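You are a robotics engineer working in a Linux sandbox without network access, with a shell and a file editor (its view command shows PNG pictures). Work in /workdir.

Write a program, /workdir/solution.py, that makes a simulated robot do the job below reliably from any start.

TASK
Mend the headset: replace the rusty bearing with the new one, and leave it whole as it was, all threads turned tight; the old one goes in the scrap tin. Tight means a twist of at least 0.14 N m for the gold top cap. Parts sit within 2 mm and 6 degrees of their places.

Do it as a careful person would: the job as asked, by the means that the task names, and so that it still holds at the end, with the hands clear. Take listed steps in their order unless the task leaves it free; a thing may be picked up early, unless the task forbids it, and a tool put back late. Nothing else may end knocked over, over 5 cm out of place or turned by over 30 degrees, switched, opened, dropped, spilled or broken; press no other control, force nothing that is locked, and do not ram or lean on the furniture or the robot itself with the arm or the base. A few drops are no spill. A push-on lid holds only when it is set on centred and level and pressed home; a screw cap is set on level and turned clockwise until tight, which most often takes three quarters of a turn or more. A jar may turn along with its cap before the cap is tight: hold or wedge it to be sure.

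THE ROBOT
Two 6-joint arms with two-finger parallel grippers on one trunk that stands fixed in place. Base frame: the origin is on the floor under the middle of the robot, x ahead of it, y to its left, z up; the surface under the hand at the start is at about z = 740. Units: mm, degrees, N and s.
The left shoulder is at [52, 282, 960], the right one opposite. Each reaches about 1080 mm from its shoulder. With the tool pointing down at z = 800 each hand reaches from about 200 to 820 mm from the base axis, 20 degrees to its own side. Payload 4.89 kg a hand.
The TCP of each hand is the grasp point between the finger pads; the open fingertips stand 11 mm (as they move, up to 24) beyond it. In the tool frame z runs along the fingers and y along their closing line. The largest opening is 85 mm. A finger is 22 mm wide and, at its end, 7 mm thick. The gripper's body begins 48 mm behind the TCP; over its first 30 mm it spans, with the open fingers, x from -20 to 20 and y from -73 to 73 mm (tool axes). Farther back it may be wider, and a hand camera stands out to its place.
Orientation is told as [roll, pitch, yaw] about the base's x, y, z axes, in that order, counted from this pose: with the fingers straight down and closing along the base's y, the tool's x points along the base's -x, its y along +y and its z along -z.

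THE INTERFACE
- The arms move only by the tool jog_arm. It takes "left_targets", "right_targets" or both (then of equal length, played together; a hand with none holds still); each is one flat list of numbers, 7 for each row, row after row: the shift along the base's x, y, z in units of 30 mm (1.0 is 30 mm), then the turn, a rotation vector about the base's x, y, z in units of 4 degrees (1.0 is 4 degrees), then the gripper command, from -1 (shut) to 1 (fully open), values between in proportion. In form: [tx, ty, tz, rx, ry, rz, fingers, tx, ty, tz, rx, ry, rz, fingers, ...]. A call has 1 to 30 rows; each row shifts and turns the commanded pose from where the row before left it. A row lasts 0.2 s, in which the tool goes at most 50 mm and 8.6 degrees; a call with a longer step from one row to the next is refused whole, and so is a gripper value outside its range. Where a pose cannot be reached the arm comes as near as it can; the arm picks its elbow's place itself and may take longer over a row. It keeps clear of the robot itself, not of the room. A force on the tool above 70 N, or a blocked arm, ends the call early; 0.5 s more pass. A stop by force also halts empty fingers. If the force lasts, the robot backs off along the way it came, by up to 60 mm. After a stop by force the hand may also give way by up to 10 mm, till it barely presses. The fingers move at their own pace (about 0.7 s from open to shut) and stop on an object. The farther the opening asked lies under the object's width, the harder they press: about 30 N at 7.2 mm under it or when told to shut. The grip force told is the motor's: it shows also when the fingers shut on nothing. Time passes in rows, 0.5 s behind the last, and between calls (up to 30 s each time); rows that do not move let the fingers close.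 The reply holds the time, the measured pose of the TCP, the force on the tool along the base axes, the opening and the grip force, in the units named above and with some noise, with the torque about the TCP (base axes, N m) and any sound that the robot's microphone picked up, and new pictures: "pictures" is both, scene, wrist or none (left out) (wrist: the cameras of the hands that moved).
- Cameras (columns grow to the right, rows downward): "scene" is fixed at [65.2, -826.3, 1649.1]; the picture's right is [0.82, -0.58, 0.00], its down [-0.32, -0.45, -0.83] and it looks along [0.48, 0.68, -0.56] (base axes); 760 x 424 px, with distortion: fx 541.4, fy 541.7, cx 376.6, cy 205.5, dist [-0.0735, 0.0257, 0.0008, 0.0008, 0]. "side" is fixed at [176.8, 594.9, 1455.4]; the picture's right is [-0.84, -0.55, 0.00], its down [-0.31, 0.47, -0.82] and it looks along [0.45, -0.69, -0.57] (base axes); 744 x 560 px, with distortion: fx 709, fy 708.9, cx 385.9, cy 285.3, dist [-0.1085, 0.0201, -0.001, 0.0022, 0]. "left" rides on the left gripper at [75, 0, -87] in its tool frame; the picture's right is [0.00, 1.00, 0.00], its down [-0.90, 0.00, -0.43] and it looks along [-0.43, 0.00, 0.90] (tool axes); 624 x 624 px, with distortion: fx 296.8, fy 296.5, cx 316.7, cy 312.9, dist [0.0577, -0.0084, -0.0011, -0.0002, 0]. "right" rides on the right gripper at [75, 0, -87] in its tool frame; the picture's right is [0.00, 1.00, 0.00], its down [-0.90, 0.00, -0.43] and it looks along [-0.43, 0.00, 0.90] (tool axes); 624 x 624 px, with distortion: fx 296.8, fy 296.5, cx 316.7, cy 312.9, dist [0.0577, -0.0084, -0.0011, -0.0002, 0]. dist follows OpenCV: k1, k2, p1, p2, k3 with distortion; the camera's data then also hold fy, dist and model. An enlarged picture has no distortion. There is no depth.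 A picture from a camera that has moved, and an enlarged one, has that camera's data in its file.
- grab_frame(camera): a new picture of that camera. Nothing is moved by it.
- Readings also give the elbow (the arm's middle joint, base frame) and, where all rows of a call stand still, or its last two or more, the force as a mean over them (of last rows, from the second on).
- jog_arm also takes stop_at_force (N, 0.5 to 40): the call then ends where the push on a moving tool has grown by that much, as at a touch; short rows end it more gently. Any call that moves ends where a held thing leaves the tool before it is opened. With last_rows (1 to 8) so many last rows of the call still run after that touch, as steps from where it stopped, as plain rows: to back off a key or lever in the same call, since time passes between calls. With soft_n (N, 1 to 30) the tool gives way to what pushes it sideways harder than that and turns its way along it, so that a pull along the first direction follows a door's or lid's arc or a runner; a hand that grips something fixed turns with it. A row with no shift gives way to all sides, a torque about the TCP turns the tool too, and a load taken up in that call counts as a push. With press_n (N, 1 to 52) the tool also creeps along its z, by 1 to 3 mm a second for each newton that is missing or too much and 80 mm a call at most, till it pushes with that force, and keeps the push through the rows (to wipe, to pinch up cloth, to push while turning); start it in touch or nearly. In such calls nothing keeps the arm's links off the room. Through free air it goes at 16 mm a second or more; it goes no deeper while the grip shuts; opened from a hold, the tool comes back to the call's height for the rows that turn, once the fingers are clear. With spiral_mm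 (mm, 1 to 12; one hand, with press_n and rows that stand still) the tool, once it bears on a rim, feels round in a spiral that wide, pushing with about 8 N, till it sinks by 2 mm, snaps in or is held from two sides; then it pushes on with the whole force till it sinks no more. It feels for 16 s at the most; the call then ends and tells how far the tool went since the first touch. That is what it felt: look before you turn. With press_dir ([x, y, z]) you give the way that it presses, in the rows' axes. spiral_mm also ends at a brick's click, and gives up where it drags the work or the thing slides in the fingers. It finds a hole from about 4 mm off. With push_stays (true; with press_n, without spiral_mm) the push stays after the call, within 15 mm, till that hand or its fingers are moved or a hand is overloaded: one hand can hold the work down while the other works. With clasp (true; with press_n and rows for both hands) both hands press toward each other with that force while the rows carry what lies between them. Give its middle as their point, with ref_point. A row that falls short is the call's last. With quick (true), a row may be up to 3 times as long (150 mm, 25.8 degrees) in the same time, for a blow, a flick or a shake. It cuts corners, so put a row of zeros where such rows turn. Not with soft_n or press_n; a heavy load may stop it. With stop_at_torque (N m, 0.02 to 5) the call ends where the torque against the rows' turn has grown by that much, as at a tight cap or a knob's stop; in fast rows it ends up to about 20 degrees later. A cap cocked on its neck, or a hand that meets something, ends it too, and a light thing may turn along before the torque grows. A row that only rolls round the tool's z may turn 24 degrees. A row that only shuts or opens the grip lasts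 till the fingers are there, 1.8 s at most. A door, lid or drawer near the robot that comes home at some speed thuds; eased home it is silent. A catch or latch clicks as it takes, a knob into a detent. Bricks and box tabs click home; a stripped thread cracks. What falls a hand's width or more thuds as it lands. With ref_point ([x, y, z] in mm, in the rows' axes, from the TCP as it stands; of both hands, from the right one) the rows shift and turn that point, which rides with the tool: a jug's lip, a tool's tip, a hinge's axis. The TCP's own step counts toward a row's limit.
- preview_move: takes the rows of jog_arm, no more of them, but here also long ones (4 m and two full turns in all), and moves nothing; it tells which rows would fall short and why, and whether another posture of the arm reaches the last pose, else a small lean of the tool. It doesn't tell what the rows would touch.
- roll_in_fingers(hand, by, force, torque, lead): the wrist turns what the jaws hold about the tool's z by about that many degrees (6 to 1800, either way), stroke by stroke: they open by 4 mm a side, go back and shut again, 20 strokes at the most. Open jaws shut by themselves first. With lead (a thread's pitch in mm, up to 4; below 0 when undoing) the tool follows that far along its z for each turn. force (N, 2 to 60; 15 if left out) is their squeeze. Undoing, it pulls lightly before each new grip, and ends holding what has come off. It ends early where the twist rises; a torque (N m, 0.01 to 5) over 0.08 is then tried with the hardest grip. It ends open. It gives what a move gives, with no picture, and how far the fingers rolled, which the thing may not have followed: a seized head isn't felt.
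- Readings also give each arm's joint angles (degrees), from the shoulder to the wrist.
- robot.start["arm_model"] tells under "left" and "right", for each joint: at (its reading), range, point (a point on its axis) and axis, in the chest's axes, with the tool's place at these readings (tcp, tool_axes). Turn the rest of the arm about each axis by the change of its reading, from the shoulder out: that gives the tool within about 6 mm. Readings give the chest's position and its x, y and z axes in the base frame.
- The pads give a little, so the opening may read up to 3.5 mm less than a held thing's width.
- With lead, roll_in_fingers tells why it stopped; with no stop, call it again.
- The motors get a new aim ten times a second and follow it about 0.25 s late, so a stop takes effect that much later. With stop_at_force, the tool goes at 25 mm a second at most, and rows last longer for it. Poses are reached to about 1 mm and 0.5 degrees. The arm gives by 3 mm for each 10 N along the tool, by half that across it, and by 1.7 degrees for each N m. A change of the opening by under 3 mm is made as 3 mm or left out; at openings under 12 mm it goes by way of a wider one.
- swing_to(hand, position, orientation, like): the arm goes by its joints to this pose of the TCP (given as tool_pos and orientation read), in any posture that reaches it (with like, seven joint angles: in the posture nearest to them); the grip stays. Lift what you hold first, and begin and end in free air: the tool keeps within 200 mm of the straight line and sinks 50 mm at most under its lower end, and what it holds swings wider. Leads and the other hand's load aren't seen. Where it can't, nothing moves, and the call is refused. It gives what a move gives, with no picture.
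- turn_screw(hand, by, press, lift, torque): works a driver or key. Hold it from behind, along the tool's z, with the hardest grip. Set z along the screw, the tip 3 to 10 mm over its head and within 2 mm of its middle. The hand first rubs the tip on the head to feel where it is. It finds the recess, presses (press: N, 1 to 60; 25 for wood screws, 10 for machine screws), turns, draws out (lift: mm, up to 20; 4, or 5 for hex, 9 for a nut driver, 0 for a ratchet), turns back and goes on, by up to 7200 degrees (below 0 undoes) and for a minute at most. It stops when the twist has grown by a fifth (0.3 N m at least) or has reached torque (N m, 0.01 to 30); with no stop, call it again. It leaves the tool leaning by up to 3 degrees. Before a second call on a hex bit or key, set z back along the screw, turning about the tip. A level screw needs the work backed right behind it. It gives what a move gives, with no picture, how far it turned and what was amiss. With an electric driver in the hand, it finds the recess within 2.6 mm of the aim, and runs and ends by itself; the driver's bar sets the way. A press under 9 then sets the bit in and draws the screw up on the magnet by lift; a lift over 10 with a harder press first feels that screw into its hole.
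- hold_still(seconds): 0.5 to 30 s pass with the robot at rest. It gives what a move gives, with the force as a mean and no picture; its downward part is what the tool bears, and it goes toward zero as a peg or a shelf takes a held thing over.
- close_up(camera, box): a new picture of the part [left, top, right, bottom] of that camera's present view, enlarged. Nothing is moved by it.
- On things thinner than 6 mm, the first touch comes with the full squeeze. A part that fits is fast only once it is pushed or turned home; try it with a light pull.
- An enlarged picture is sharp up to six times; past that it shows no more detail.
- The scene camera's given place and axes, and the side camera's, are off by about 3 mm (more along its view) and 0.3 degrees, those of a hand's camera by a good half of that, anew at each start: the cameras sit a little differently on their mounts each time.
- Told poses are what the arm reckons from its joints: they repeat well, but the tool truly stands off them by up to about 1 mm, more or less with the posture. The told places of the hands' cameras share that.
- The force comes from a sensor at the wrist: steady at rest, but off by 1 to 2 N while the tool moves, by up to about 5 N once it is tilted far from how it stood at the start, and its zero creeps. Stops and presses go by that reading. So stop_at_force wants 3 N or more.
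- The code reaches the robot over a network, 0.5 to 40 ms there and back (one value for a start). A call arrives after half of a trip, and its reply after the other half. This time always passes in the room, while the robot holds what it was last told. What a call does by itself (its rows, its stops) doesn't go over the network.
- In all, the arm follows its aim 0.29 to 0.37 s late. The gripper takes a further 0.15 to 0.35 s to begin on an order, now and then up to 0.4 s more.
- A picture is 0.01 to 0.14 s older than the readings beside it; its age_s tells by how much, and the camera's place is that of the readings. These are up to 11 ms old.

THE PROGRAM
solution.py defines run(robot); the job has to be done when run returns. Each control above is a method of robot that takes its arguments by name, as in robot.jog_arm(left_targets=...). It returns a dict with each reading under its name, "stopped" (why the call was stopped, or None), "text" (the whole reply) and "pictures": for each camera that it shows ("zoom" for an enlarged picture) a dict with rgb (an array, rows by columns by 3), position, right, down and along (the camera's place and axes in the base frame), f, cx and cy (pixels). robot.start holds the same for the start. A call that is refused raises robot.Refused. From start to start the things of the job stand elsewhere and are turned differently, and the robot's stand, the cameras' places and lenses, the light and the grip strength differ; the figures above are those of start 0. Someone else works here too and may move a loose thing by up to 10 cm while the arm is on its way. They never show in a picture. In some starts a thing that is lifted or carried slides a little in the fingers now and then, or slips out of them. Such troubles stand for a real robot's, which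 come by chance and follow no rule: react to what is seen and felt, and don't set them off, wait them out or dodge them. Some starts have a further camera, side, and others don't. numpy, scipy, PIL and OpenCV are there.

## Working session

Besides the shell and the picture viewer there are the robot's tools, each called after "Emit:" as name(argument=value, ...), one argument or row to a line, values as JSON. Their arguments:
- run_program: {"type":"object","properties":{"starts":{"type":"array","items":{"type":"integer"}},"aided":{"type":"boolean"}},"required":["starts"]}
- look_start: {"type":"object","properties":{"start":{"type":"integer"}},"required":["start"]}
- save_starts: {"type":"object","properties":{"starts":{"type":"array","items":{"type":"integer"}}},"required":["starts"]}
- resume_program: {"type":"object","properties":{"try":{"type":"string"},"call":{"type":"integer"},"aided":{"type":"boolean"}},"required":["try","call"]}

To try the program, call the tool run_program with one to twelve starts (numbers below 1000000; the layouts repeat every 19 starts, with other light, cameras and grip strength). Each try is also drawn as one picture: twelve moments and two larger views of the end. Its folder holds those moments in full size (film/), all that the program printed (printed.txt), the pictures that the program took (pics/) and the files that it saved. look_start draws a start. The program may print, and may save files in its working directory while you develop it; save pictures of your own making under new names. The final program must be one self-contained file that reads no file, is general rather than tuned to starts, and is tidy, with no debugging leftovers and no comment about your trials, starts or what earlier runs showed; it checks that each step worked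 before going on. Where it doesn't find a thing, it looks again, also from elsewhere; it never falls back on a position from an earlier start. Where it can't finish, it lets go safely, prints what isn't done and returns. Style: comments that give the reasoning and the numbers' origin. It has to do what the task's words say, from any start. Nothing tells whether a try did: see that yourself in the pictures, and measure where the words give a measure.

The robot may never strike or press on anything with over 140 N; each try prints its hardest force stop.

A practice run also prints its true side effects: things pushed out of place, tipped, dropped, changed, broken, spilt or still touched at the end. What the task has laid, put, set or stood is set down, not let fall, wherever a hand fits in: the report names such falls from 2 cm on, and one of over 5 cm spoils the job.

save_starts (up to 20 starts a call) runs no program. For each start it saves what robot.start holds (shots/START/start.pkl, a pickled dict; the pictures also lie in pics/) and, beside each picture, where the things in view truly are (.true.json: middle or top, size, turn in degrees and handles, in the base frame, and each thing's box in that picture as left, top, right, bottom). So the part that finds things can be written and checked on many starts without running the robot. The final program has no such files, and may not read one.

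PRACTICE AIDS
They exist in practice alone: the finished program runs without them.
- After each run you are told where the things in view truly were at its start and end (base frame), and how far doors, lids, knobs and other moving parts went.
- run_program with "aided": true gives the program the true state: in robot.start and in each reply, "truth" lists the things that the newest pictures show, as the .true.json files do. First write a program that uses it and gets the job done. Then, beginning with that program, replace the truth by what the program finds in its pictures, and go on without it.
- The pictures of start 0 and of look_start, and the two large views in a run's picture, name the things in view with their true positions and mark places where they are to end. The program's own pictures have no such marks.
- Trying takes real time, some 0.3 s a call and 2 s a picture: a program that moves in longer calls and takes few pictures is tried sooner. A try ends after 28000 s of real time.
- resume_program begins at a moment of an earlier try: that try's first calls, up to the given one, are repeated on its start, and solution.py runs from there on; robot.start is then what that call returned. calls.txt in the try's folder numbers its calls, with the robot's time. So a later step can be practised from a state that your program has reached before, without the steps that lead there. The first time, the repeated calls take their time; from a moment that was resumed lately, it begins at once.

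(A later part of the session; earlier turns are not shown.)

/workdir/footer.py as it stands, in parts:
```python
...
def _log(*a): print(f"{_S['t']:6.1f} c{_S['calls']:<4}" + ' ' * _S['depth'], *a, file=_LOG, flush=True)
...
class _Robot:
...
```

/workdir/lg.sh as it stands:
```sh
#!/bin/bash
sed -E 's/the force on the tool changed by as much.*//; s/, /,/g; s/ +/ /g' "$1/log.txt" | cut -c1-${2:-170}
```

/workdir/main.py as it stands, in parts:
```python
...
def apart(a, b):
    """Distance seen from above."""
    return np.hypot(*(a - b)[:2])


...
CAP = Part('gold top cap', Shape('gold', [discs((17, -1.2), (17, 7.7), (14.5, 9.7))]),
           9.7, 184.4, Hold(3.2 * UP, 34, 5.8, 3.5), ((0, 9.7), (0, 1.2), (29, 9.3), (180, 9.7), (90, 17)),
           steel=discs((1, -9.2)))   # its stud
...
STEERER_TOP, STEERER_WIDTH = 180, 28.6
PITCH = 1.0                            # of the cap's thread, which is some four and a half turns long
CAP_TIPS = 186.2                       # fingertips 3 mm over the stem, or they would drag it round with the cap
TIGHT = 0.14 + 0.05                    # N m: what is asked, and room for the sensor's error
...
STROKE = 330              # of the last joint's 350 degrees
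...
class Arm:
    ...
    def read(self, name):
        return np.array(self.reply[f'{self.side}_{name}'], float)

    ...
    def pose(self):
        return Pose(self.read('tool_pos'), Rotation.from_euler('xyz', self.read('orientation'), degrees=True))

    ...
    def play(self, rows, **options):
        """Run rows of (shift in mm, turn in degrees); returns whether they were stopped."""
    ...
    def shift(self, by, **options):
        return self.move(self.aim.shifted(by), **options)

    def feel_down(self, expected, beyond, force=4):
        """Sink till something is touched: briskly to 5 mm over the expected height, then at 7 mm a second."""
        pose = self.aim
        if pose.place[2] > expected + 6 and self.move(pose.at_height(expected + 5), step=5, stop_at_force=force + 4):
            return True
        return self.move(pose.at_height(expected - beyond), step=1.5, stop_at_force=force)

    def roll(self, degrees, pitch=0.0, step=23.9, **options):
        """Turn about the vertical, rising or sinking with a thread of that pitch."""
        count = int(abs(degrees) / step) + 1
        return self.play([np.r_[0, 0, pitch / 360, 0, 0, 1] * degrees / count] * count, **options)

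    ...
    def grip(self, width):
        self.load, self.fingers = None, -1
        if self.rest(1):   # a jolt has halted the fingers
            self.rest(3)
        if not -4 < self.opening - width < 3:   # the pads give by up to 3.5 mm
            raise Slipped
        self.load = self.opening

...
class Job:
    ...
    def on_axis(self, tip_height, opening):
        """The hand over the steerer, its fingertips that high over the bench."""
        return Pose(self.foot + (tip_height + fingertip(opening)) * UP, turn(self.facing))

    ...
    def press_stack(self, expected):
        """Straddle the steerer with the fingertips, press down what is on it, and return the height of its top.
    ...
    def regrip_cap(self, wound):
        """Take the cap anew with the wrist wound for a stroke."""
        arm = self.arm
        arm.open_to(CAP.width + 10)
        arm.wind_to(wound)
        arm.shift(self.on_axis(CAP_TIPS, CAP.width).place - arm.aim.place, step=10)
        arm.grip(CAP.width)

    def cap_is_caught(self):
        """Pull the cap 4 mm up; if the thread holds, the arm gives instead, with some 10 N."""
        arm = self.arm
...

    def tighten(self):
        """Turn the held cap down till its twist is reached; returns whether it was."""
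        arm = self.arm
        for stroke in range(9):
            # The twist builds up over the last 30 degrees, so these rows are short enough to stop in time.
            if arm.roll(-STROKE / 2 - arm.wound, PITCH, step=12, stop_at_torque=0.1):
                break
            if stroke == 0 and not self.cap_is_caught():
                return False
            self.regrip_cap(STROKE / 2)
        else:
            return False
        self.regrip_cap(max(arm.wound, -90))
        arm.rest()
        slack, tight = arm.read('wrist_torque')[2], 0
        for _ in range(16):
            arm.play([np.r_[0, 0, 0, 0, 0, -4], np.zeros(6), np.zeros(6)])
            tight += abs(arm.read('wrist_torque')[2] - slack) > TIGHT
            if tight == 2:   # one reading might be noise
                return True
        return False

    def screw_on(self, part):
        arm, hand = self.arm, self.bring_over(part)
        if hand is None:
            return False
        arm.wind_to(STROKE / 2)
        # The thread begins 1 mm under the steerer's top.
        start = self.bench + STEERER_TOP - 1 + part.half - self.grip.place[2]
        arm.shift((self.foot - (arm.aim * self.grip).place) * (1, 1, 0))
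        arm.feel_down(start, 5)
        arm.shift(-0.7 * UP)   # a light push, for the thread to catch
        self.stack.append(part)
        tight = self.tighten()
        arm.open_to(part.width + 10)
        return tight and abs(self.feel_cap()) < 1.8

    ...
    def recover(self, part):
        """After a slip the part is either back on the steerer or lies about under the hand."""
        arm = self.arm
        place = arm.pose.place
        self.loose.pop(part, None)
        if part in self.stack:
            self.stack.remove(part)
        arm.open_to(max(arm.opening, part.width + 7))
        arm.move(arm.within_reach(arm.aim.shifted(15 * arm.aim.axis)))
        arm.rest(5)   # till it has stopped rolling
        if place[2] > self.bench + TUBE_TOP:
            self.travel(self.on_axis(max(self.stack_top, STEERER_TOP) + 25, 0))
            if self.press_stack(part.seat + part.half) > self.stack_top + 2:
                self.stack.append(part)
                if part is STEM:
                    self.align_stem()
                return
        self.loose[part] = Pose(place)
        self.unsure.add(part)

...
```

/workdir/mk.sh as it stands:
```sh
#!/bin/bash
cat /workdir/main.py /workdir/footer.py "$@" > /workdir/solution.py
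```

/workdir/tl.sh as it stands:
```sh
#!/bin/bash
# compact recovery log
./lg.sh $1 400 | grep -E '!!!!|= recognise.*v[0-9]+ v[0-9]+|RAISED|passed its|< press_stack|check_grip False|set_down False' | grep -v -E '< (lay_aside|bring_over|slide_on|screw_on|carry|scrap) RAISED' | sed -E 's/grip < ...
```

```bash
cd /workdir && f(){ ./lg.sh $1 400 | sed -E 's/ c[0-9]+ / /; s/stopped in row ([0-9]+) \(\w+ hand\)/r\1/; s/stop_at_//' | awk '/> screw_on/{f=1} f' | cut -c1-150; }; f runs/024_start70 | grep -v -E ' [lr] 1 \[' | head -130
```

```text
 376.1 > screw_on gold top cap
 376.1 > bring_over gold top cap
 379.1 . r 11 [606.5,-35.5,962.3] [-0.1,0.1,0.0] F [1.0,0.2,-0.1] Tz 0.01 w 34.4 j6 23.5 
 379.1 > check_grip gold top cap
 379.1 < check_grip True v37 a1.00 grip <[ 0.1 -0. -20.1] yaw-0.2 tilt1.5> abs <[606.6 -35.5 942.2] yaw-0.2 tilt1.6> TRUE [606. -35. 942.] yaw17.0 til
 380.3 . r 2 [605.4,25.1,958.8] [-0.1,0.1,0.0] F [1.1,-0.1,0.3] Tz 0.0 w 34.4 j6 28.2 
 380.3 < bring_over <[605.6 24.3 958.8] yaw-0.1 tilt0.0> 
 382.8 . r 9 [605.5,24.8,958.2] [0.1,0.1,-167.1] F [0.5,-0.1,0.2] Tz 0.03 w 34.4 j6 -164.6 
 384.6 . r 1 {'force': 8} [605.9,23.8,955.0] [0.1,0.1,-167.2] F [0.3,-0.3,0.3] Tz 0.02 w 34.4 j6 -164.7 
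 386.4 . r 7 {'force': 4} [605.5,24.3,948.1] [0.1,0.0,-167.2] F [0.1,-0.6,0.5] Tz 0.02 w 34.4 j6 -164.6 STOP r7: 
 387.3 > tighten
 393.2 . r 28 {'torque': 0.1} [605.6,24.1,947.6] [0.1,0.1,-100.5] F [0.5,-0.1,-0.3] Tz -0.01 w 34.4 j6 128.6 STOP r27: the torque grew by the amount a
 395.6 . r 2 [605.5,24.1,947.6] [0.2,0.1,-61.9] F [0.0,0.2,0.0] Tz 0.01 w 43.9 j6 90.0 
 398.8 . r 2 [605.7,24.2,950.5] [0.2,0.1,-62.0] F [0.1,-0.2,-0.1] Tz 0.01 w 34.0 j6 90.1 
 400.1 . r 3 [605.6,24.2,950.5] [0.2,0.1,-66.0] F [0.7,0.5,-0.5] Tz 0.03 w 34.0 j6 94.2 
 401.4 . r 3 [605.6,24.2,950.5] [0.2,0.1,-70.0] F [0.4,-0.1,0.3] Tz 0.03 w 34.0 j6 98.1 
 402.7 . r 3 [605.6,24.2,950.5] [0.2,0.1,-74.0] F [0.7,-0.1,0.4] Tz 0.03 w 34.0 j6 102.2 
 404.0 . r 3 [605.6,24.2,950.5] [0.2,0.1,-77.9] F [0.3,0.2,0.0] Tz 0.03 w 34.0 j6 106.0 
 405.3 . r 3 [605.6,24.2,950.5] [0.2,0.1,-81.8] F [0.3,0.6,0.5] Tz 0.03 w 34.0 j6 109.9 
 406.6 . r 3 [605.6,24.2,950.4] [0.2,0.1,-85.9] F [0.4,0.2,0.3] Tz 0.03 w 34.0 j6 114.0 
 407.9 . r 3 [605.6,24.2,950.4] [0.2,0.1,-89.7] F [0.2,-0.4,0.1] Tz 0.04 w 34.0 j6 117.9 
 409.2 . r 3 [605.6,24.2,950.4] [0.2,0.1,-93.8] F [0.4,0.6,0.2] Tz 0.01 w 34.0 j6 122.0 
 410.5 . r 3 [605.6,24.2,950.4] [0.2,0.1,-97.9] F [0.5,-0.2,0.3] Tz 0.02 w 34.0 j6 126.1 
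 411.8 . r 3 [605.5,24.2,950.4] [0.2,0.1,-101.8] F [0.6,0.0,0.6] Tz 0.03 w 34.0 j6 130.0 
 413.1 . r 3 [605.5,24.2,950.4] [0.2,0.1,-106.0] F [0.6,-0.1,0.6] Tz 0.03 w 34.0 j6 134.2 
 414.4 . r 3 [605.5,24.2,950.4] [0.2,0.1,-109.9] F [0.5,0.7,0.2] Tz 0.03 w 34.0 j6 138.0 
 415.7 . r 3 [605.5,24.2,950.4] [0.2,0.1,-114.1] F [0.9,-0.2,0.3] Tz 0.03 w 34.0 j6 142.3 
 417.0 . r 3 [605.5,24.2,950.4] [0.2,0.1,-117.8] F [0.4,-0.6,-0.1] Tz 0.03 w 34.0 j6 145.9 
 418.3 . r 3 [605.5,24.2,950.3] [0.2,0.1,-121.9] F [0.5,-0.3,0.2] Tz 0.03 w 34.0 j6 150.1 
 419.6 . r 3 [605.5,24.2,950.3] [0.2,0.1,-125.9] F [0.6,0.2,-0.2] Tz 0.02 w 34.0 j6 154.1 
 419.6 < tighten False 
 420.9 < screw_on False 
 420.9 > take_off gold top cap
 420.9 > unscrew
 429.3 . r 4 [605.4,24.1,951.7] [0.1,0.1,-107.0] F [0.5,0.2,0.1] Tz -0.03 w 34.8 j6 135.2 
 432.6 . r 13 [605.2,24.2,952.4] [0.1,0.1,-166.9] F [0.3,-0.5,-0.4] Tz -0.04 w 34.8 j6 -164.9 
 432.6 > cap_is_caught
 434.4 < cap_is_caught True 
 439.1 . r 14 [605.6,24.2,952.9] [0.2,0.0,-136.7] F [0.3,-0.2,-0.6] Tz -0.02 w 44.4 j6 164.9 
 443.5 . r 4 [605.7,24.3,951.2] [0.2,0.0,-106.6] F [0.6,-0.3,-0.8] Tz 0.0 w 34.4 j6 134.8 
 446.8 . r 13 [606.2,24.4,951.9] [0.3,0.0,-166.7] F [0.7,-0.2,0.5] Tz 0.01 w 34.4 j6 -165.0 
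 446.8 > cap_is_caught
 448.6 < cap_is_caught False 
 448.6 < unscrew 
 449.9 . r 3 {'force': 20} [606.1,24.2,962.6] [0.3,-0.1,-166.7] F [0.3,-0.5,-0.6] Tz 0.0 w 34.4 j6 -165.0 
 449.9 < take_off 
 449.9 > check_grip gold top cap
 449.9 < check_grip True v38 a1.00 grip <[ 0.7 0. -22.9] yaw0.0 tilt2.7> abs <[605.4 23.9 939.7] yaw-166.7 tilt2.9> TRUE [605. 25. 940.] yaw153.0 tilt
 449.9 > screw_on gold top cap
 449.9 > bring_over gold top cap
 456.1 . r 27 [605.9,-35.6,967.2] [0.1,-0.2,0.7] F [0.4,0.2,-0.3] Tz 0.01 w 34.4 j6 22.8 
 456.1 > check_grip gold top cap
 456.1 < check_grip True v39 a1.00 grip <[ 0.7 0. -23.3] yaw0.0 tilt1.2> abs <[606.7 -35.5 943.9] yaw0.7 tilt1.4> TRUE [605. -35. 944.] yaw-40.0 tilt0
 457.3 . r 2 [605.7,24.4,962.4] [0.1,-0.2,0.7] F [0.2,-0.5,0.6] Tz 0.01 w 34.4 j6 27.4 
 457.3 < bring_over <[604.9 24.3 962. ] yaw-0.1 tilt0.0> 
 459.8 . r 9 [605.4,24.5,962.7] [-0.1,0.1,-176.9] F [-0.4,-0.5,2.1] Tz -0.02 w 0.0 j6 -154.9 STOP r9: the held thing left the tool; the commanded pose
 459.8 < screw_on RAISED Slipped()
 459.8 > recover gold top cap
 463.8 . r 5 [605.4,24.6,977.4] [-0.1,0.1,-176.9] F [0.4,0.1,-0.5] Tz 0.0 w 40.8 j6 -154.9 
 469.1 . r 23 [605.6,24.5,973.0] [0.0,-0.1,0.0] F [0.2,0.1,0.4] Tz 0.02 w 40.8 j6 28.2 
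 469.1 > press_stack 194.10
 472.4 . r 2 {'force': 12} [605.3,24.5,964.6] [0.0,-0.1,0.0] F [-0.5,0.2,0.5] Tz 0.01 w 30.8 j6 28.2 
 474.7 . r 14 {'force': 8} [606.1,24.3,960.1] [-0.1,-0.1,0.0] F [0.2,-0.7,2.0] Tz 0.03 w 31.6 j6 28.2 STOP r9: 
 476.9 . r 14 {'force': 16} [605.8,24.3,958.2] [0.0,-0.4,0.1] F [-0.1,-0.4,1.0] Tz 0.02 w 34.4 j6 28.2 STOP r8: 
 477.8 < press_stack 194.72 
 477.8 < recover 
 477.8 > take_off gold top cap
 477.8 > unscrew
 481.8 . r 6 [605.9,24.2,964.2] [0.1,-0.2,-136.9] F [-0.1,0.2,-0.2] Tz 0.0 w 46.0 j6 165.1 
 482.9 . r 2 [605.1,24.0,951.1] [-0.1,-0.1,-136.9] F [0.5,0.5,0.7] Tz 0.01 w 46.0 j6 165.1 
 486.4 . r 4 [605.8,24.4,951.2] [0.0,0.0,-108.1] F [0.7,0.2,0.0] Tz -0.65 w 34.4 j6 136.3 
 489.8 . r 13 [605.1,24.4,952.1] [0.2,-0.1,-167.6] F [-0.6,-0.5,0.4] Tz -0.47 w 34.8 j6 -164.1 
 489.8 > cap_is_caught
 491.6 < cap_is_caught False 
 491.6 < unscrew 
 492.9 . r 3 {'force': 20} [605.4,24.3,963.2] [0.2,-0.1,-166.9] F [0.4,0.5,0.1] Tz -0.01 w 34.8 j6 -164.9 
 492.9 < take_off 
 492.9 > check_grip gold top cap
 492.9 < check_grip True v40 a1.00 grip <[ -0.3 0. -23.5] yaw0.0 tilt2.1> abs <[605.7 24.3 939.7] yaw-166.9 tilt2.2> TRUE [605. 25. 939.] yaw92.0 tilt
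 492.9 > screw_on gold top cap
 492.9 > bring_over gold top cap
 499.1 . r 27 [605.2,-35.7,967.5] [0.0,0.4,-0.2] F [0.9,0.9,-0.1] Tz -0.01 w 34.8 j6 23.7 
 499.1 > check_grip gold top cap
 499.1 < check_grip True v41 a1.00 grip <[ -0.6 0. -23.4] yaw0.0 tilt0.3> abs <[604.4 -35.7 944.1] yaw-0.2 tilt0.7> TRUE [604. -35. 944.] yaw258.0 til
 500.3 . r 2 [606.0,24.7,962.3] [0.0,0.4,-0.2] F [0.4,-0.2,-0.3] Tz 0.02 w 34.8 j6 28.2 
 500.3 < bring_over <[606.3 24.3 962.1] yaw-0.1 tilt0.0> 
 502.8 . r 9 [606.2,24.7,962.0] [0.0,0.3,-167.2] F [0.6,-0.2,0.1] Tz 0.01 w 34.8 j6 -164.6 
 504.6 . r 1 {'force': 8} [605.1,24.6,958.2] [0.0,0.3,-167.2] F [0.5,0.2,-0.4] Tz 0.01 w 34.8 j6 -164.6 
 506.6 . r 7 {'force': 4} [604.9,24.1,952.1] [0.1,0.3,-167.2] F [1.1,-0.3,0.7] Tz 0.01 w 34.8 j6 -164.6 STOP r7: 
 507.5 > tighten
 514.6 . r 28 {'torque': 0.1} [605.1,23.6,951.2] [0.1,0.3,-136.6] F [1.2,-2.5,0.6] Tz 0.03 w 34.8 j6 164.8 
 514.6 > cap_is_caught
 516.4 < cap_is_caught True 
 521.1 . r 14 [604.8,23.5,951.3] [0.0,0.2,-166.9] F [-0.4,0.1,0.1] Tz 0.01 w 44.4 j6 -164.9 
 531.6 . r 28 {'torque': 0.1} [605.8,24.5,950.6] [-0.1,0.2,-136.5] F [0.4,-2.9,-2.3] Tz 0.02 w 34.4 j6 164.6 
 537.3 . r 14 [605.2,24.3,951.0] [0.0,0.3,-167.2] F [0.3,0.1,0.1] Tz 0.02 w 43.9 j6 -164.6 
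 548.5 . r 28 {'torque': 0.1} [605.6,24.2,950.6] [0.2,0.3,-136.6] F [0.8,-0.1,-2.3] Tz 0.03 w 34.4 j6 164.8 
 554.2 . r 14 [605.9,24.3,951.3] [0.3,0.2,-167.1] F [0.5,-0.1,0.4] Tz 0.02 w 43.9 j6 -164.6 
 565.0 . r 28 {'torque': 0.1} [605.9,24.4,950.4] [0.2,0.5,-136.6] F [0.5,-0.3,-2.6] Tz 0.03 w 34.8 j6 164.8 
 570.7 . r 14 [605.7,24.5,951.1] [0.1,0.1,-166.8] F [0.7,0.2,0.1] Tz 0.0 w 44.4 j6 -164.9 
 576.7 . r 28 {'torque': 0.1} [605.6,24.0,950.9] [0.1,0.3,82.0] F [0.5,0.3,0.0] Tz -0.15 w 34.4 j6 -53.8 STOP r12: the torque grew by the amount asked
 582.2 . r 2 [605.7,24.0,951.1] [0.2,0.3,82.0] F [-0.2,0.3,-0.1] Tz 0.02 w 34.0 j6 -53.8 
 583.5 . r 3 [605.7,24.0,951.1] [0.2,0.3,78.2] F [0.3,0.1,-0.1] Tz 0.21 w 34.0 j6 -50.0 
 584.8 . r 3 [605.6,24.0,951.1] [0.2,0.3,74.4] F [0.6,0.2,-0.1] Tz 0.23 w 34.0 j6 -46.2 
 586.1 . r 3 [605.6,24.0,951.1] [0.2,0.3,70.3] F [0.2,0.0,-0.5] Tz 0.28 w 34.0 j6 -42.1 
 586.1 < tighten True 
 587.2 > feel_cap
 590.9 . r 2 {'force': 8} [605.5,24.4,965.0] [0.2,0.3,69.8] F [0.3,0.0,-0.1] Tz 0.01 w 0.0 j6 -41.6 
 593.0 . r 9 {'force': 4} [605.2,24.6,958.6] [0.2,0.3,69.8] F [1.0,0.3,0.0] Tz 0.04 w 0.0 j6 -41.6 STOP r8: 
 593.9 < feel_cap -0.10 
 593.9 < screw_on True 
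 593.9 < carry 
 593.9 > check_stem
 593.9 > stem_error
 598.1 . r 9 [605.5,24.3,986.8] [-0.2,-0.2,0.1] F [-0.1,-0.4,-0.3] Tz 0.0 w 85.2 j6 28.2 
 598.1 < stem_error -8.10 v42 TRUE mid [574. 29. 903.] yaw-8.0 tilt0
 601.4 . r 2 [605.5,24.4,986.9] [-0.2,-0.2,27.9] F [0.6,-0.3,-0.3] Tz 0.01 w 43.9 j6 0.4 
 602.9 . r 4 [605.2,24.4,951.0] [-0.2,-0.2,27.8] F [0.9,-0.4,-0.4] Tz 0.03 w 43.9 j6 0.4 
 608.8 . r 16 [605.7,24.0,951.4] [-0.3,0.1,147.9] F [0.2,-0.2,-0.2] Tz 0.0 w 34.4 j6 -119.8 
 610.0 > align_stem
 610.0 > stem_error
 616.9 . r 20 [605.3,24.1,984.8] [0.2,-0.2,0.1] F [-0.2,0.0,-0.9] Tz 0.01 w 85.2 j6 28.0 
 616.9 < stem_error -6.52 v43 TRUE mid [573. 29. 903.] yaw-6.0 tilt1
 619.7 . r 2 [605.2,24.2,912.4] [-0.2,0.2,-6.5] F [-0.1,0.0,-0.1] Tz 0.02 w 48.4 j6 34.7 
 623.2 . r 3 [605.2,24.3,912.2] [0.0,0.3,0.0] F [0.3,-0.1,0.2] Tz 0.0 w 36.4 j6 28.1 
 624.5 > stem_error
 627.1 . r 2 [605.8,24.0,985.5] [0.0,0.2,0.0] F [0.7,-0.3,-0.3] Tz 0.02 w 85.2 j6 28.1 
 627.1 < stem_error 0.07 v44 TRUE mid [573. 25. 903.] yaw0.0 tilt1
 627.1 < align_stem True 
 632.5 . r 9 [606.0,24.1,985.6] [-0.3,-0.1,-166.7] F [0.0,-0.4,-0.2] Tz 0.04 w 43.9 j6 -165.2 
```

```bash
cd /workdir && for d in runs/024_start7[235]; do echo $d $(awk '/> tighten/{f=1} /< feel_cap/{f=0} f' $d/log.txt | grep ' \. ' | tail -22 | sed -E 's/.*\] \[[^,]*, [^,]*, ([-0-9.]+)\] F.*Tz ([-0-9.]+) w ([0-9]+).*/\1:\2(w\3)/'); done
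```

```text
runs/024_start72 171.9:0.0(w44) 171.9:0.02(w34) -158.4:0.05(w34) -158.5:-0.01(w44) 172.1:0.02(w44) 172.1:0.02(w44) 172.1:0.03(w33) 69.5:-0.13(w33) 70.3:0.0(w44) 69.4:0.01(w44) 69.4:0.02(w44) 69.4:0.01(w33) 69.4:0.0(w33) 65.7:0.17(w33) 61.8:0.21(w33) 58.0:0.28(w33) 57.5:0.03(w44) 57.5:0.01(w44) 57.5:0.01(w0) 57.5:0.03(w0) 57.5:0.03(w0) 57.0:0.01(w0)
runs/024_start73 146.1:-0.03(w44) 146.1:-0.02(w34) 176.4:0.0(w34) 176.4:-0.05(w44) 146.2:-0.06(w44) 146.1:-0.05(w44) 146.1:-0.06(w34) 43.6:-0.14(w34) 43.7:-0.03(w44) 43.7:-0.03(w44) 43.7:-0.03(w44) 43.7:-0.09(w34) 43.7:-0.07(w34) 40.0:0.08(w34) 36.1:0.13(w34) 32.2:0.2(w34) 31.7:-0.02(w44) 31.7:-0.05(w44) 31.7:-0.05(w0) 31.7:-0.04(w0) 31.7:-0.03(w0) 31.7:-0.02(w0)
runs/024_start75 143.0:0.0(w44) 142.9:-0.01(w34) 173.4:0.01(w34) 173.4:0.0(w44) 143.2:0.01(w44) 143.0:0.0(w44) 143.0:0.0(w34) 38.5:-0.13(w34) 39.0:0.0(w44) 38.5:0.01(w44) 38.5:0.0(w44) 38.5:0.02(w34) 38.5:0.01(w34) 34.7:0.18(w34) 30.9:0.21(w34) 27.0:0.24(w34) 27.0:0.0(w44) 26.5:0.0(w44) 26.5:0.01(w0) 26.5:0.03(w0) 26.5:0.02(w0) 26.0:-0.01(w0)
```

```bash
cd /workdir && python3 - <<'E'
s=open('main.py').read()
def rep(a,b):
    global s
    assert s.count(a)==1,(s.count(a),a)
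    s=s.replace(a,b)
rep('''        """Take the cap anew with the wrist wound for a stroke."""
''','''        """Take the cap anew with the wrist wound for a stroke; returns the torque that the free hand reads."""
''')
rep("""        arm.shift(self.on_axis(CAP_TIPS, CAP.width).place - arm.aim.place, step=10)
        arm.grip(CAP.width)
""","""        arm.shift(self.on_axis(CAP_TIPS, CAP.width).place - arm.aim.place, step=10)
        zero = arm.read('wrist_torque')[2]
        arm.grip(CAP.width)
        return zero
""")
a=s.index("    def tighten(self):"); b=s.index("    def screw_on(")
s=s[:a]+'''    def nip_up(self):
        """Turn on in small steps and read the twist at rest; returns whether it came to be tight."""
        arm = self.arm
        zero, readings = self.regrip_cap(max(arm.wound, -90)), 0
        for _ in range(12):
            arm.play([np.r_[0, 0, 0, 0, 0, -4], np.zeros(6), np.zeros(6)])
            readings += arm.read('wrist_torque')[2] - zero > TIGHT
            if readings == 2:   # one might be noise
                return True
        return False

    def tighten(self):
        """Turn the held cap down till its twist is reached; returns whether it was."""
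        arm = self.arm
        for stroke in range(10):
            # The twist builds up over the last 30 degrees, so these rows are short enough to stop in time.
            if arm.roll(-STROKE / 2 - arm.wound, PITCH, step=12, stop_at_torque=0.1) and self.nip_up():
                return True
            if stroke == 0 and not self.cap_is_caught():
                break
            self.regrip_cap(STROKE / 2)
        return False

'''+s[b:]
rep("""            if self.press_stack(part.seat + part.half) > self.stack_top + 2:""",
"""            if self.press_stack(part.seat + part.half + THREAD * (part is CAP)) > self.stack_top + 2:""")
rep("""PITCH = 1.0                            # of the cap's thread, which is some four and a half turns long""",
"""PITCH, THREAD = 1.0, 4.5               # of the cap's thread: a loose cap stands higher by its length""")
open('main.py','w').write(s)
E
cat > stress2.py <<'E'

# ---- stress: let a carried part go at a random moment when it is low over the bench or over the steerer
import random as _rnd
_D = dict(left=0, rng=None)
_ga = _Robot.__getattr__
def _getattr(s, name):
    g = _ga(s, name)
    if name != 'jog_arm': return g
    def h(**kw):
        job = _D.get('job'); key = [k for k in kw if 'targets' in k][0]
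        rows = np.reshape(kw[key], (-1, 7)).copy()
        if _D['left'] and job and job.arm.load and not (CAP in job.stack) and np.abs(rows[:, :6]).max() > 0.05 and 'press_n' not in kw:
            path = job.arm.pose.place + np.cumsum(rows[:, :3], 0) * 30
            ok = [k for k in range(len(rows)) if (job.bench + 45 < path[k][2] < job.bench + HIGH) or (apart(path[k], job.foot) < 30 and path[k][2] > job.bench + 185)]
            if ok and _D['rng'].random() < PDROP:
                k = _D['rng'].choice(ok); _D['left'] -= 1
                g(**{**kw, key: rows[:k + 1].ravel().tolist()})
                g(**{key: [0] * 6 + [(job.arm.load + _D['rng'].uniform(5, 12)) / 42.5 - 1]})
                g(**{key: ([0] * 6 + [(job.arm.load + 10) / 42.5 - 1]) * 2})
                rep = dict(g(**{key: [0] * 6 + [-1]}))
                rep['stopped'] = 'the held thing left the tool'
                _log('!!!! DROPPED near', path[k] - job.foot)
                return rep
        return g(**kw)
    return h
_Robot.__getattr__ = _getattr
_carry = Job.carry
def _c(self, part, deliver):
    if _D['rng'] is None: _D['rng'] = _rnd.Random(int(self.foot.sum() * 1000))
    _D['job'] = self; _D['left'] = 1
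    return _carry(self, part, deliver)
Job.carry = _c
PDROP = 0.33; HIGH = 150
E
./mk.sh stress2.py; python3 -c "import main"; cp main.py main_v5.py
```

```text
(no output)
```

Emit:
run_program(
  starts=[76,77,82,91,94],
  aided=true,
)

```text
start 76: the program ran to its end; ended at 1073 s after 664 calls; force stops 0; side effects: none; picture: runs/025_start76/film.png
truly, at the start (base frame, mm): green head tube middle [605.0, 25.0, 815.0], turned -90.0 degrees; new bearing middle [588.0, -87.0, 762.0], turned -90.0 degrees; black bearing cover middle [605.0, 25.0, 862.0], turned -90.0 degrees; red steerer sleeve middle [605.0, 25.0, 875.0], turned -90.0 degrees; short black stem middle [573.0, 25.0, 903.0], turned -90.0 degrees; gold top cap middle [605.0, 25.0, 924.0], turned -90.0 degrees; scrap tin top [678.0, -127.0, 744.0], turned -80.0 degrees; black cog spacer middle [575.0, 310.0, 761.0], turned -90.0 degrees; black cog spacer middle [645.0, 310.0, 761.0], turned -90.0 degrees; black cog spacer middle [575.0, 380.0, 761.0], turned -90.0 degrees; black cog spacer middle [715.0, 310.0, 761.0], turned -90.0 degrees; gold base shim middle [645.0, 380.0, 761.0], turned -90.0 degrees
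truly, at the end (base frame, mm): green head tube middle [605.0, 25.0, 815.0], turned -90.0 degrees; new bearing middle [605.0, 25.0, 855.0], turned -89.0 degrees; black bearing cover middle [605.0, 25.0, 862.0], turned -90.0 degrees; red steerer sleeve middle [605.0, 25.0, 875.0], turned -90.0 degrees; short black stem middle [573.0, 25.0, 903.0], turned -91.0 degrees; gold top cap middle [605.0, 25.0, 924.0], turned 87.0 degrees; rusty bearing middle [678.0, -126.0, 748.0], turned -90.0 degrees; scrap tin top [678.0, -127.0, 744.0], turned -80.0 degrees; scrap tin middle [678.0, -127.0, 754.0], turned -80.0 degrees; black cog spacer middle [575.0, 310.0, 761.0], turned -90.0 degrees
The headset is mended and the rusty bearing is in the tin.
t 1072.8 calls 664 views 180 cpu 172

start 77: the program ran to its end; ended at 834 s after 508 calls; force stops 0; side effects: none; picture: runs/025_start77/film.png
truly, at the start (base frame, mm): green head tube middle [905.0, -175.0, 815.0], turned -90.0 degrees; new bearing middle [888.0, -287.0, 762.0], turned -90.0 degrees; black bearing cover middle [905.0, -175.0, 862.0], turned -90.0 degrees; red steerer sleeve middle [905.0, -175.0, 875.0], turned -90.0 degrees; short black stem middle [873.0, -175.0, 903.0], turned -90.0 degrees; gold top cap middle [905.0, -175.0, 924.0], turned -90.0 degrees; scrap tin top [895.0, -381.0, 744.0], turned 19.0 degrees
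truly, at the end (base frame, mm): green head tube middle [905.0, -175.0, 815.0], turned -90.0 degrees; new bearing middle [905.0, -175.0, 855.0], turned -158.0 degrees; black bearing cover middle [905.0, -175.0, 862.0], turned -90.0 degrees; red steerer sleeve middle [905.0, -175.0, 875.0], turned -90.0 degrees; short black stem middle [873.0, -174.0, 903.0], turned -91.0 degrees; gold top cap middle [905.0, -175.0, 924.0], turned 82.0 degrees; rusty bearing middle [894.0, -383.0, 748.0], turned -120.0 degrees; scrap tin top [895.0, -381.0, 744.0], turned 19.0 degrees; scrap tin middle [895.0, -381.0, 754.0], turned 19.0 degrees; black cog spacer middle [875.0, 110.0, 761.0], turned -90.0 degrees
The headset is mended and the rusty bearing is in the tin.
t 834.0 calls 508 views 94 cpu 69

start 82: the program ran to its end; ended at 906 s after 592 calls; force stops 0; side effects: none; picture: runs/025_start82/film.png
truly, at the start (base frame, mm): green head tube middle [555.0, -225.0, 815.0], turned -90.0 degrees; new bearing middle [538.0, -337.0, 762.0], turned -90.0 degrees; black bearing cover middle [555.0, -225.0, 862.0], turned -90.0 degrees; red steerer sleeve middle [555.0, -225.0, 875.0], turned -90.0 degrees; short black stem middle [523.0, -225.0, 903.0], turned -90.0 degrees; gold top cap middle [555.0, -225.0, 924.0], turned -90.0 degrees; scrap tin top [631.0, -374.0, 744.0], turned -92.0 degrees; black cog spacer middle [525.0, 60.0, 761.0], turned -90.0 degrees; black cog spacer middle [595.0, 60.0, 761.0], turned -90.0 degrees; black cog spacer middle [525.0, 130.0, 761.0], turned -90.0 degrees; scrap tin middle [631.0, -374.0, 754.0], turned -92.0 degrees; gold base shim middle [595.0, 130.0, 761.0], turned -90.0 degrees
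truly, at the end (base frame, mm): green head tube middle [555.0, -225.0, 815.0], turned -90.0 degrees; new bearing middle [555.0, -225.0, 855.0], turned -90.0 degrees; black bearing cover middle [555.0, -225.0, 862.0], turned -90.0 degrees; red steerer sleeve middle [555.0, -225.0, 875.0], turned -90.0 degrees; short black stem middle [523.0, -224.0, 903.0], turned -91.0 degrees; gold top cap middle [555.0, -225.0, 924.0], turned 127.0 degrees; rusty bearing middle [631.0, -374.0, 748.0], turned -91.0 degrees; scrap tin top [631.0, -374.0, 744.0], turned -92.0 degrees; scrap tin middle [631.0, -374.0, 754.0], turned -92.0 degrees; black cog spacer middle [525.0, 60.0, 761.0], turned -90.0 degrees
The headset is mended and the rusty bearing is in the tin.
t 905.6 calls 592 views 153 cpu 139

start 91: the program ran to its end; ended at 1029 s after 626 calls; force stops 0; side effects: none; picture: runs/025_start91/film.png
truly, at the start (base frame, mm): green head tube middle [555.0, -225.0, 815.0], turned -90.0 degrees; new bearing middle [538.0, -337.0, 762.0], turned -90.0 degrees; black bearing cover middle [555.0, -225.0, 862.0], turned -90.0 degrees; red steerer sleeve middle [555.0, -225.0, 875.0], turned -90.0 degrees; short black stem middle [523.0, -225.0, 903.0], turned -90.0 degrees; gold top cap middle [555.0, -225.0, 924.0], turned -90.0 degrees; rusty bearing middle [555.0, -225.0, 855.0], turned -90.0 degrees; scrap tin top [426.0, -217.0, 744.0], turned -129.0 degrees; black cog spacer middle [525.0, 60.0, 761.0], turned -90.0 degrees
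truly, at the end (base frame, mm): green head tube middle [555.0, -225.0, 815.0], turned -90.0 degrees; new bearing middle [555.0, -225.0, 855.0], turned -90.0 degrees; black bearing cover middle [555.0, -225.0, 862.0], turned 106.0 degrees; red steerer sleeve middle [555.0, -225.0, 875.0], turned -102.0 degrees; short black stem middle [523.0, -225.0, 903.0], turned -90.0 degrees; gold top cap middle [555.0, -225.0, 924.0], turned 135.0 degrees; rusty bearing middle [426.0, -217.0, 748.0], turned -90.0 degrees; scrap tin top [425.0, -218.0, 744.0], turned -129.0 degrees; scrap tin middle [425.0, -218.0, 754.0], turned -129.0 degrees; black cog spacer middle [525.0, 60.0, 761.0], turned -90.0 degrees
The headset is mended and the rusty bearing is in the tin.
t 1029.3 calls 626 views 105 cpu 131

start 94: the program ran to its end; ended at 735 s after 458 calls; force stops 0; side effects: none; picture: runs/025_start94/film.png
truly, at the start (base frame, mm): green head tube middle [555.0, 75.0, 815.0], turned -90.0 degrees; new bearing middle [538.0, -37.0, 762.0], turned -90.0 degrees; black bearing cover middle [555.0, 75.0, 862.0], turned -90.0 degrees; red steerer sleeve middle [555.0, 75.0, 875.0], turned -90.0 degrees; short black stem middle [523.0, 75.0, 903.0], turned -90.0 degrees; gold top cap middle [555.0, 75.0, 924.0], turned -90.0 degrees; scrap tin top [396.0, 20.0, 744.0], turned -78.0 degrees; black cog spacer middle [595.0, 360.0, 761.0], turned -90.0 degrees; black cog spacer middle [665.0, 360.0, 761.0], turned -90.0 degrees; black cog spacer middle [525.0, 360.0, 761.0], turned -90.0 degrees; gold base shim middle [595.0, 430.0, 761.0], turned -90.0 degrees; black cog spacer middle [665.0, 430.0, 761.0], turned -90.0 degrees; black cog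 spacer middle [525.0, 430.0, 761.0], turned -90.0 degrees; red lockring middle [755.0, 360.0, 760.0], turned -90.0 degrees; black cog spacer middle [595.0, 500.0, 761.0], turned -90.0 degrees; fifteen-tooth cog middle [755.0, 445.0, 761.0], turned -87.0 degrees
truly, at the end (base frame, mm): green head tube middle [555.0, 75.0, 815.0], turned -89.0 degrees; new bearing middle [555.0, 75.0, 855.0], turned 172.0 degrees; black bearing cover middle [555.0, 75.0, 862.0], turned -90.0 degrees; red steerer sleeve middle [555.0, 75.0, 875.0], turned -97.0 degrees; short black stem middle [523.0, 75.0, 903.0], turned -91.0 degrees; gold top cap middle [555.0, 75.0, 924.0], turned 125.0 degrees; rusty bearing middle [392.0, 19.0, 748.0], turned -90.0 degrees; scrap tin top [396.0, 20.0, 744.0], turned -78.0 degrees; scrap tin middle [396.0, 20.0, 754.0], turned -78.0 degrees; black cog spacer middle [525.0, 360.0, 761.0], turned -90.0 degrees
The headset is mended and the rusty bearing is in the tin.
t 735.2 calls 458 views 70 cpu 44
```

```bash
cd /workdir; for d in runs/025_start*; do echo == $d; ./tl.sh $d | grep -v press_stack | grep -v 'RAISED Slipped' | sed -E 's/ v[0-9]+ v[0-9]+//; s/ yaw[-0-9.]+//g'; done
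```

```text
== runs/025_start76
 14.4 R new (<[589.2 -85.2 760.1] tilt2.3> 0.87) TRUE [588. -87. 762.] tilt0
 119.3 DROPPED near [ -0.6 -0.3 218.5]
 257.4 DROPPED near [ 74.2 -150.7 75.1]
 274.0 R rus (<[ 683.1 -101.9 761.1] tilt90.0> 0.57) TRUE [ 678. -126. 748.] tilt0
 281.6 R rus (<[ 676.5 -126. 756.2] tilt0.0> 0.77) TRUE [ 678. -126. 748.] tilt0
 293.9 R rus (<[ 676.5 -126. 755.7] tilt0.0> 0.77) TRUE [ 678. -126. 748.] tilt0
 299.7 R rus (<[ 683.9 -108.1 772.9] tilt103.7> 0.51) TRUE [ 678. -126. 748.] tilt0
 305.6 R rus (<[ 692.5 -106.8 761.1] tilt90.0> 0.60) TRUE [ 678. -126. 748.] tilt0
 320.1 R rus (<[ 677.2 -125.4 754.6] tilt0.0> 0.78) TRUE [ 678. -126. 748.] tilt0
 332.7 R rus (<[ 676.7 -126.2 756. ] tilt0.0> 0.78) TRUE [ 678. -126. 748.] tilt0
 346.4 R rus (<[686.2 -99.8 761.1] tilt90.0> 0.53) TRUE [ 678. -126. 748.] tilt0
 352.5 R rus (<[ 686.8 -100.5 761.1] tilt90.0> 0.52) TRUE [ 678. -126. 748.] tilt0
 366.8 R rus (<[ 726.8 -322.3 761.1] tilt90.0> 0.38) TRUE [ 678. -126. 748.] tilt0
 374.2 R rus (<[ 676.5 -125.7 755.4] tilt0.0> 0.78) TRUE [ 678. -126. 748.] tilt0
 381.2 R rus (<[ 682.6 -101.8 761.1] tilt90.0> 0.54) TRUE [ 678. -126. 748.] tilt0
 396.2 R rus (<[ 676.8 -125.9 755.5] tilt0.0> 0.77) TRUE [ 678. -126. 748.] tilt0
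 403.4 R rus (<[ 694.2 -102.3 753. ] tilt29.7> 0.57) TRUE [ 678. -126. 748.] tilt0
 409.2 R rus (<[ 692.2 -107. 761.1] tilt90.0> 0.60) TRUE [ 678. -126. 748.] tilt0
 422.4 R rus (<[ 676.5 -126.1 755.8] tilt0.0> 0.78) TRUE [ 678. -126. 748.] tilt0
 436.2 R rus (<[ 676.8 -126.1 755.8] tilt0.0> 0.77) TRUE [ 678. -126. 748.] tilt0
 451.2 R rus (<[ 677.3 -125.6 753.6] tilt0.0> 0.80) TRUE [ 678. -126. 748.] tilt0
 458.1 R rus (<[686.6 -99.8 761.1] tilt90.0> 0.54) TRUE [ 678. -126. 748.] tilt0
 472.1 R rus (<[ 676.6 -126.1 755.8] tilt0.0> 0.78) TRUE [ 678. -126. 748.] tilt0
 507.8 R new (<[587.9 -86.9 763.8] tilt0.0> 0.94) TRUE [588. -87. 762.] tilt0
 526.3 DROPPED near [ -17.1 -112.3 148. ]
 551.1 R new (<[587.7 -87. 762.6] tilt0.0> 0.94) TRUE [588. -87. 762.] tilt0
 601.7 DROPPED near [-200. 115.8 46. ]
 618.5 R cov (<[404.5 141.4 746.3] tilt0.0> 0.97) TRUE [405. 141. 746.] tilt0
 668.8 DROPPED near [-130.3 76.4 47. ]
 682.3 R slv (<[470.6 101.4 748.1] tilt0.0> 0.95) TRUE [470. 101. 747.] tilt0
 736.8 DROPPED near [ -0.2 -0.3 214.1]
 793.3 R stem (<[406.9 -21.5 760.6] tilt0.0> 0.91) TRUE mid [401. -53. 760.] tilt0
 853.2 R cap (<[341.2 28. 741.8] tilt0.0> 0.98) TRUE [341. 28. 741.] tilt0
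 871.5 DROPPED near [-263.5 2.5 62.2]
 884.8 R cap (<[340.9 -11.4 741.8] tilt0.0> 0.98) TRUE [341. -11. 741.] tilt0
== runs/025_start77
 21.5 R new (<[ 888.5 -288.1 759.4] tilt2.9> 0.87) TRUE [ 888. -287. 762.] tilt0
 126.8 DROPPED near [-192.5 -1.2 113.8]
 140.1 R cap (<[ 716.2 -176.7 750.3] tilt29.0> 0.98) TRUE [ 714. -177. 750.] tilt0
 181.3 DROPPED near [ 0.1 0. 194.4]
 234.4 DROPPED near [-107.9 -107.6 61.7]
 249.5 R slv (<[ 797.9 -281.9 748.5] tilt0.0> 0.95) TRUE [ 797. -282. 747.] tilt0
 286.7 DROPPED near [ -0.1 -0.3 192.5]
 360.2 R new (<[ 888.1 -286.7 763.9] tilt0.0> 0.94) TRUE [ 888. -287. 762.] tilt0
 378.6 DROPPED near [ -16.5 -112.2 81.7]
 391.1 R new (<[ 887.1 -280.8 773.1] tilt171.4> 0.90) TRUE [ 887. -282. 763.] tilt9
 429.8 R new (<[ 726.7 -341.4 745. ] tilt0.0> 0.92) TRUE [ 726. -342. 744.] tilt180
 491.8 R cov (<[ 647.8 -265.7 746.7] tilt0.0> 0.98) TRUE [ 647. -266. 746.] tilt0
 509.1 DROPPED near [-257.8 -91. 46. ]
 527.2 R cov (<[ 573.1 -266.3 763.7] tilt90.0> -0.03) TRUE [ 647. -265. 746.] tilt0
 535.6 R cov (<[ 572.6 -220.5 763.7] tilt90.0> -0.02) TRUE [ 647. -265. 746.] tilt0
 550.3 R cov (<[ 647.8 -264.8 746.7] tilt0.0> 0.98) TRUE [ 647. -265. 746.] tilt0
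 631.1 DROPPED near [-106.9 104.3 50.6]
 645.4 R stem (<[830. -69.2 761. ] tilt0.0> 0.98) TRUE mid [797. -69. 760.] tilt0
 701.3 DROPPED near [-152.2 -1.6 75.3]
 715.4 R cap (<[ 753. -176.4 750.7] tilt0.0> 0.99) TRUE [ 752. -177. 750.] tilt0
== runs/025_start82
 14.8 R new (<[ 537.8 -336.6 758.7] tilt0.0> 0.93) TRUE [ 538. -337. 762.] tilt0
 136.7 DROPPED near [-134. -74.8 56.1]
 155.2 R stem (<[ 425.4 -301. 760.2] tilt0.0> 0.96) TRUE mid [ 397. -315. 760.] tilt0
 225.4 DROPPED near [-204.7 115.3 48.3]
 242.8 R cov (<[ 350.9 -111.1 745.9] tilt0.0> 0.97) TRUE [ 352. -111. 746.] tilt0
 288.2 DROPPED near [ 72.8 -148.2 75.9]
 302.5 R rus (<[ 624.2 -375.1 756.4] tilt0.0> 0.71) TRUE [ 628. -373. 748.] tilt0
 308.6 R rus (<[ 621.9 -376.1 759.6] tilt0.0> 0.60) TRUE [ 628. -373. 748.] tilt0
 314.5 R rus (<[ 614.4 -362.2 776.1] tilt90.0> 0.55) TRUE [ 628. -373. 748.] tilt0
 336.6 R rus (<[ 623.2 -375.6 757.7] tilt0.0> 0.64) TRUE [ 628. -373. 748.] tilt0
 343.5 R rus (<[ 622.1 -376.1 759.6] tilt0.0> 0.65) TRUE [ 628. -373. 748.] tilt0
 356.1 R rus (<[ 621.8 -376.9 761.1] tilt0.0> 0.62) TRUE [ 628. -373. 748.] tilt0
 361.9 R rus (<[ 622.4 -376.1 759.5] tilt0.0> 0.63) TRUE [ 628. -373. 748.] tilt0
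 376.0 R rus (<[ 624. -355.6 760.7] tilt90.0> 0.50) TRUE [ 628. -373. 748.] tilt0
 383.9 R rus (<[ 625.4 -374.2 753. ] tilt0.0> 0.76) TRUE [ 628. -373. 748.] tilt0
 390.7 R rus (<[ 623.6 -375.3 755.6] tilt0.0> 0.70) TRUE [ 628. -373. 748.] tilt0
 404.7 R rus (<[ 625.2 -373.6 753.4] tilt0.0> 0.73) TRUE [ 628. -373. 748.] tilt0
 414.0 R rus (<[ 677.2 -574.3 760.7] tilt90.0> 0.34) TRUE [ 628. -373. 748.] tilt0
 419.6 R rus (<[ 615.4 -360.3 758.2] tilt79.0> 0.54) TRUE [ 628. -373. 748.] tilt0
 434.5 R rus (<[ 624.1 -374.9 755.2] tilt0.0> 0.65) TRUE [ 628. -373. 748.] tilt0
 449.3 R rus (<[ 624.2 -374.9 756.1] tilt0.0> 0.71) TRUE [ 628. -373. 748.] tilt0
 462.9 R rus (<[ 621.8 -376.7 761.7] tilt0.0> 0.64) TRUE [ 628. -373. 748.] tilt0
 476.6 R rus (<[ 625.2 -374.1 752.6] tilt0.0> 0.75) TRUE [ 628. -373. 748.] tilt0
 490.1 R rus (<[ 624.7 -374.1 755.1] tilt0.0> 0.73) TRUE [ 628. -373. 748.] tilt0
 524.6 R new (<[ 538. -337.4 760.7] tilt0.0> 0.93) TRUE [ 538. -337. 762.] tilt0
 544.4 DROPPED near [ 0.3 0.2 201.5]
 610.5 DROPPED near [ 0.1 -0.1 207.2]
 707.7 DROPPED near [ 0.7 -0.3 191.7]
 774.0 DROPPED near [ 1.4 -0.1 219.7]
== runs/025_start91
 17.8 R new (<[ 538.8 -336.5 759.6] tilt0.0> 0.93) TRUE [ 538. -337. 762.] tilt0
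 122.4 DROPPED near [-202.7 -114.3 46.3]
 135.4 R cap (<[ 354.1 -339.3 750. ] tilt0.0> 0.98) TRUE [ 353. -339. 750.] tilt0
 172.2 DROPPED near [ 0.5 0.1 203.4]
 228.5 DROPPED near [ -97.8 -163.7 105.3]
 241.1 R slv (<[ 454.6 -374.8 747.8] tilt0.0> 0.96) TRUE [ 454. -375. 747.] tilt0
 302.3 DROPPED near [ 0.2 0.5 141.7]
 350.1 R new (<[ 538.9 -336.6 761.4] tilt0.0> 0.93) TRUE [ 538. -337. 762.] tilt0
 367.9 DROPPED near [ -16.4 -111.5 68.7]
 380.2 R new (<[ 538.9 -336.4 761.8] tilt0.0> 0.92) TRUE [ 538. -336. 762.] tilt0
 431.3 R cov (<[456.2 -59.7 746. ] tilt0.0> 0.98) TRUE [456. -60. 746.] tilt0
 455.2 DROPPED near [ 0.3 -29.9 210.3]
 478.4 R cov (<[ 656.3 -374.5 746. ] tilt0.0> 0.96) TRUE [ 657. -374. 746.] tilt0
 531.5 DROPPED near [ -0.3 -0. 200.9]
 592.5 DROPPED near [ -0.1 0.6 207.8]
 629.6 R stem (<[ 562. -215.2 760.3] tilt0.0> 0.75) TRUE mid [ 492. -153. 763.] tilt88
 644.4 R stem (<[ 506.5 -180.4 765.1] tilt90.0> 0.92) TRUE mid [ 492. -153. 763.] tilt88
 662.0 check_grip False v71 a0.97 g[ 34.2 0.1 -17.4] tilt69.9> TRUE mid [ 491. -153. 808.] tilt88
 696.8 R stem (<[ 131.3 -149.5 794.3] tilt90.0> 0.73) TRUE mid [ 322. -108. 760.] tilt0
 711.0 R stem (<[145.9 -27. 794.3] tilt90.0> 0.80) TRUE mid [ 322. -108. 760.] tilt0
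 725.6 R stem (<[ 134.8 -102.7 794.3] tilt90.0> 0.73) TRUE mid [ 322. -108. 760.] tilt0
 742.0 R stem (<[ 80. -80.2 794.3] tilt90.0> 0.80) TRUE mid [ 322. -108. 760.] tilt0
 766.9 R stem (<[ 355.2 -107.8 760.3] tilt0.0> 0.98) TRUE mid [ 322. -108. 760.] tilt0
 824.3 DROPPED near [-201.4 -114.6 149.9]
 847.5 R cap (<[ 350.7 -332.3 741.5] tilt0.0> 0.99) TRUE [ 350. -332. 741.] tilt0
== runs/025_start94
 14.5 R new (<[537.6 -37.1 753.9] tilt3.5> 0.85) TRUE [538. -37. 762.] tilt0
 114.6 DROPPED near [-112. 105.9 113.7]
 127.8 R cap (<[442.7 180.4 749.9] tilt0.0> 0.99) TRUE [444. 181. 750.] tilt0
 188.4 DROPPED near [ -0.1 -0.2 208.5]
 282.3 R new (<[537. -37.4 761. ] tilt0.0> 0.94) TRUE [538. -37. 762.] tilt0
 302.4 DROPPED near [ -3.3 25.5 214.7]
 332.0 R new (<[542.2 130.4 755.8] tilt33.2> 0.90) TRUE [543. 131. 756.] tilt33
 395.5 DROPPED near [ 1.3 0.3 207.5]
 463.3 DROPPED near [ 0.2 0.2 190. ]
 521.4 DROPPED near [-203.8 115.2 51.7]
 545.2 R stem (<[380.2 189. 760.2] tilt0.0> 0.98) TRUE mid [349. 190. 760.] tilt0
 603.3 DROPPED near [-111.7 105.8 149.6]
 626.4 R cap (<[442.5 180.6 749.9] tilt0.0> 0.98) TRUE [444. 181. 750.] tilt0
```

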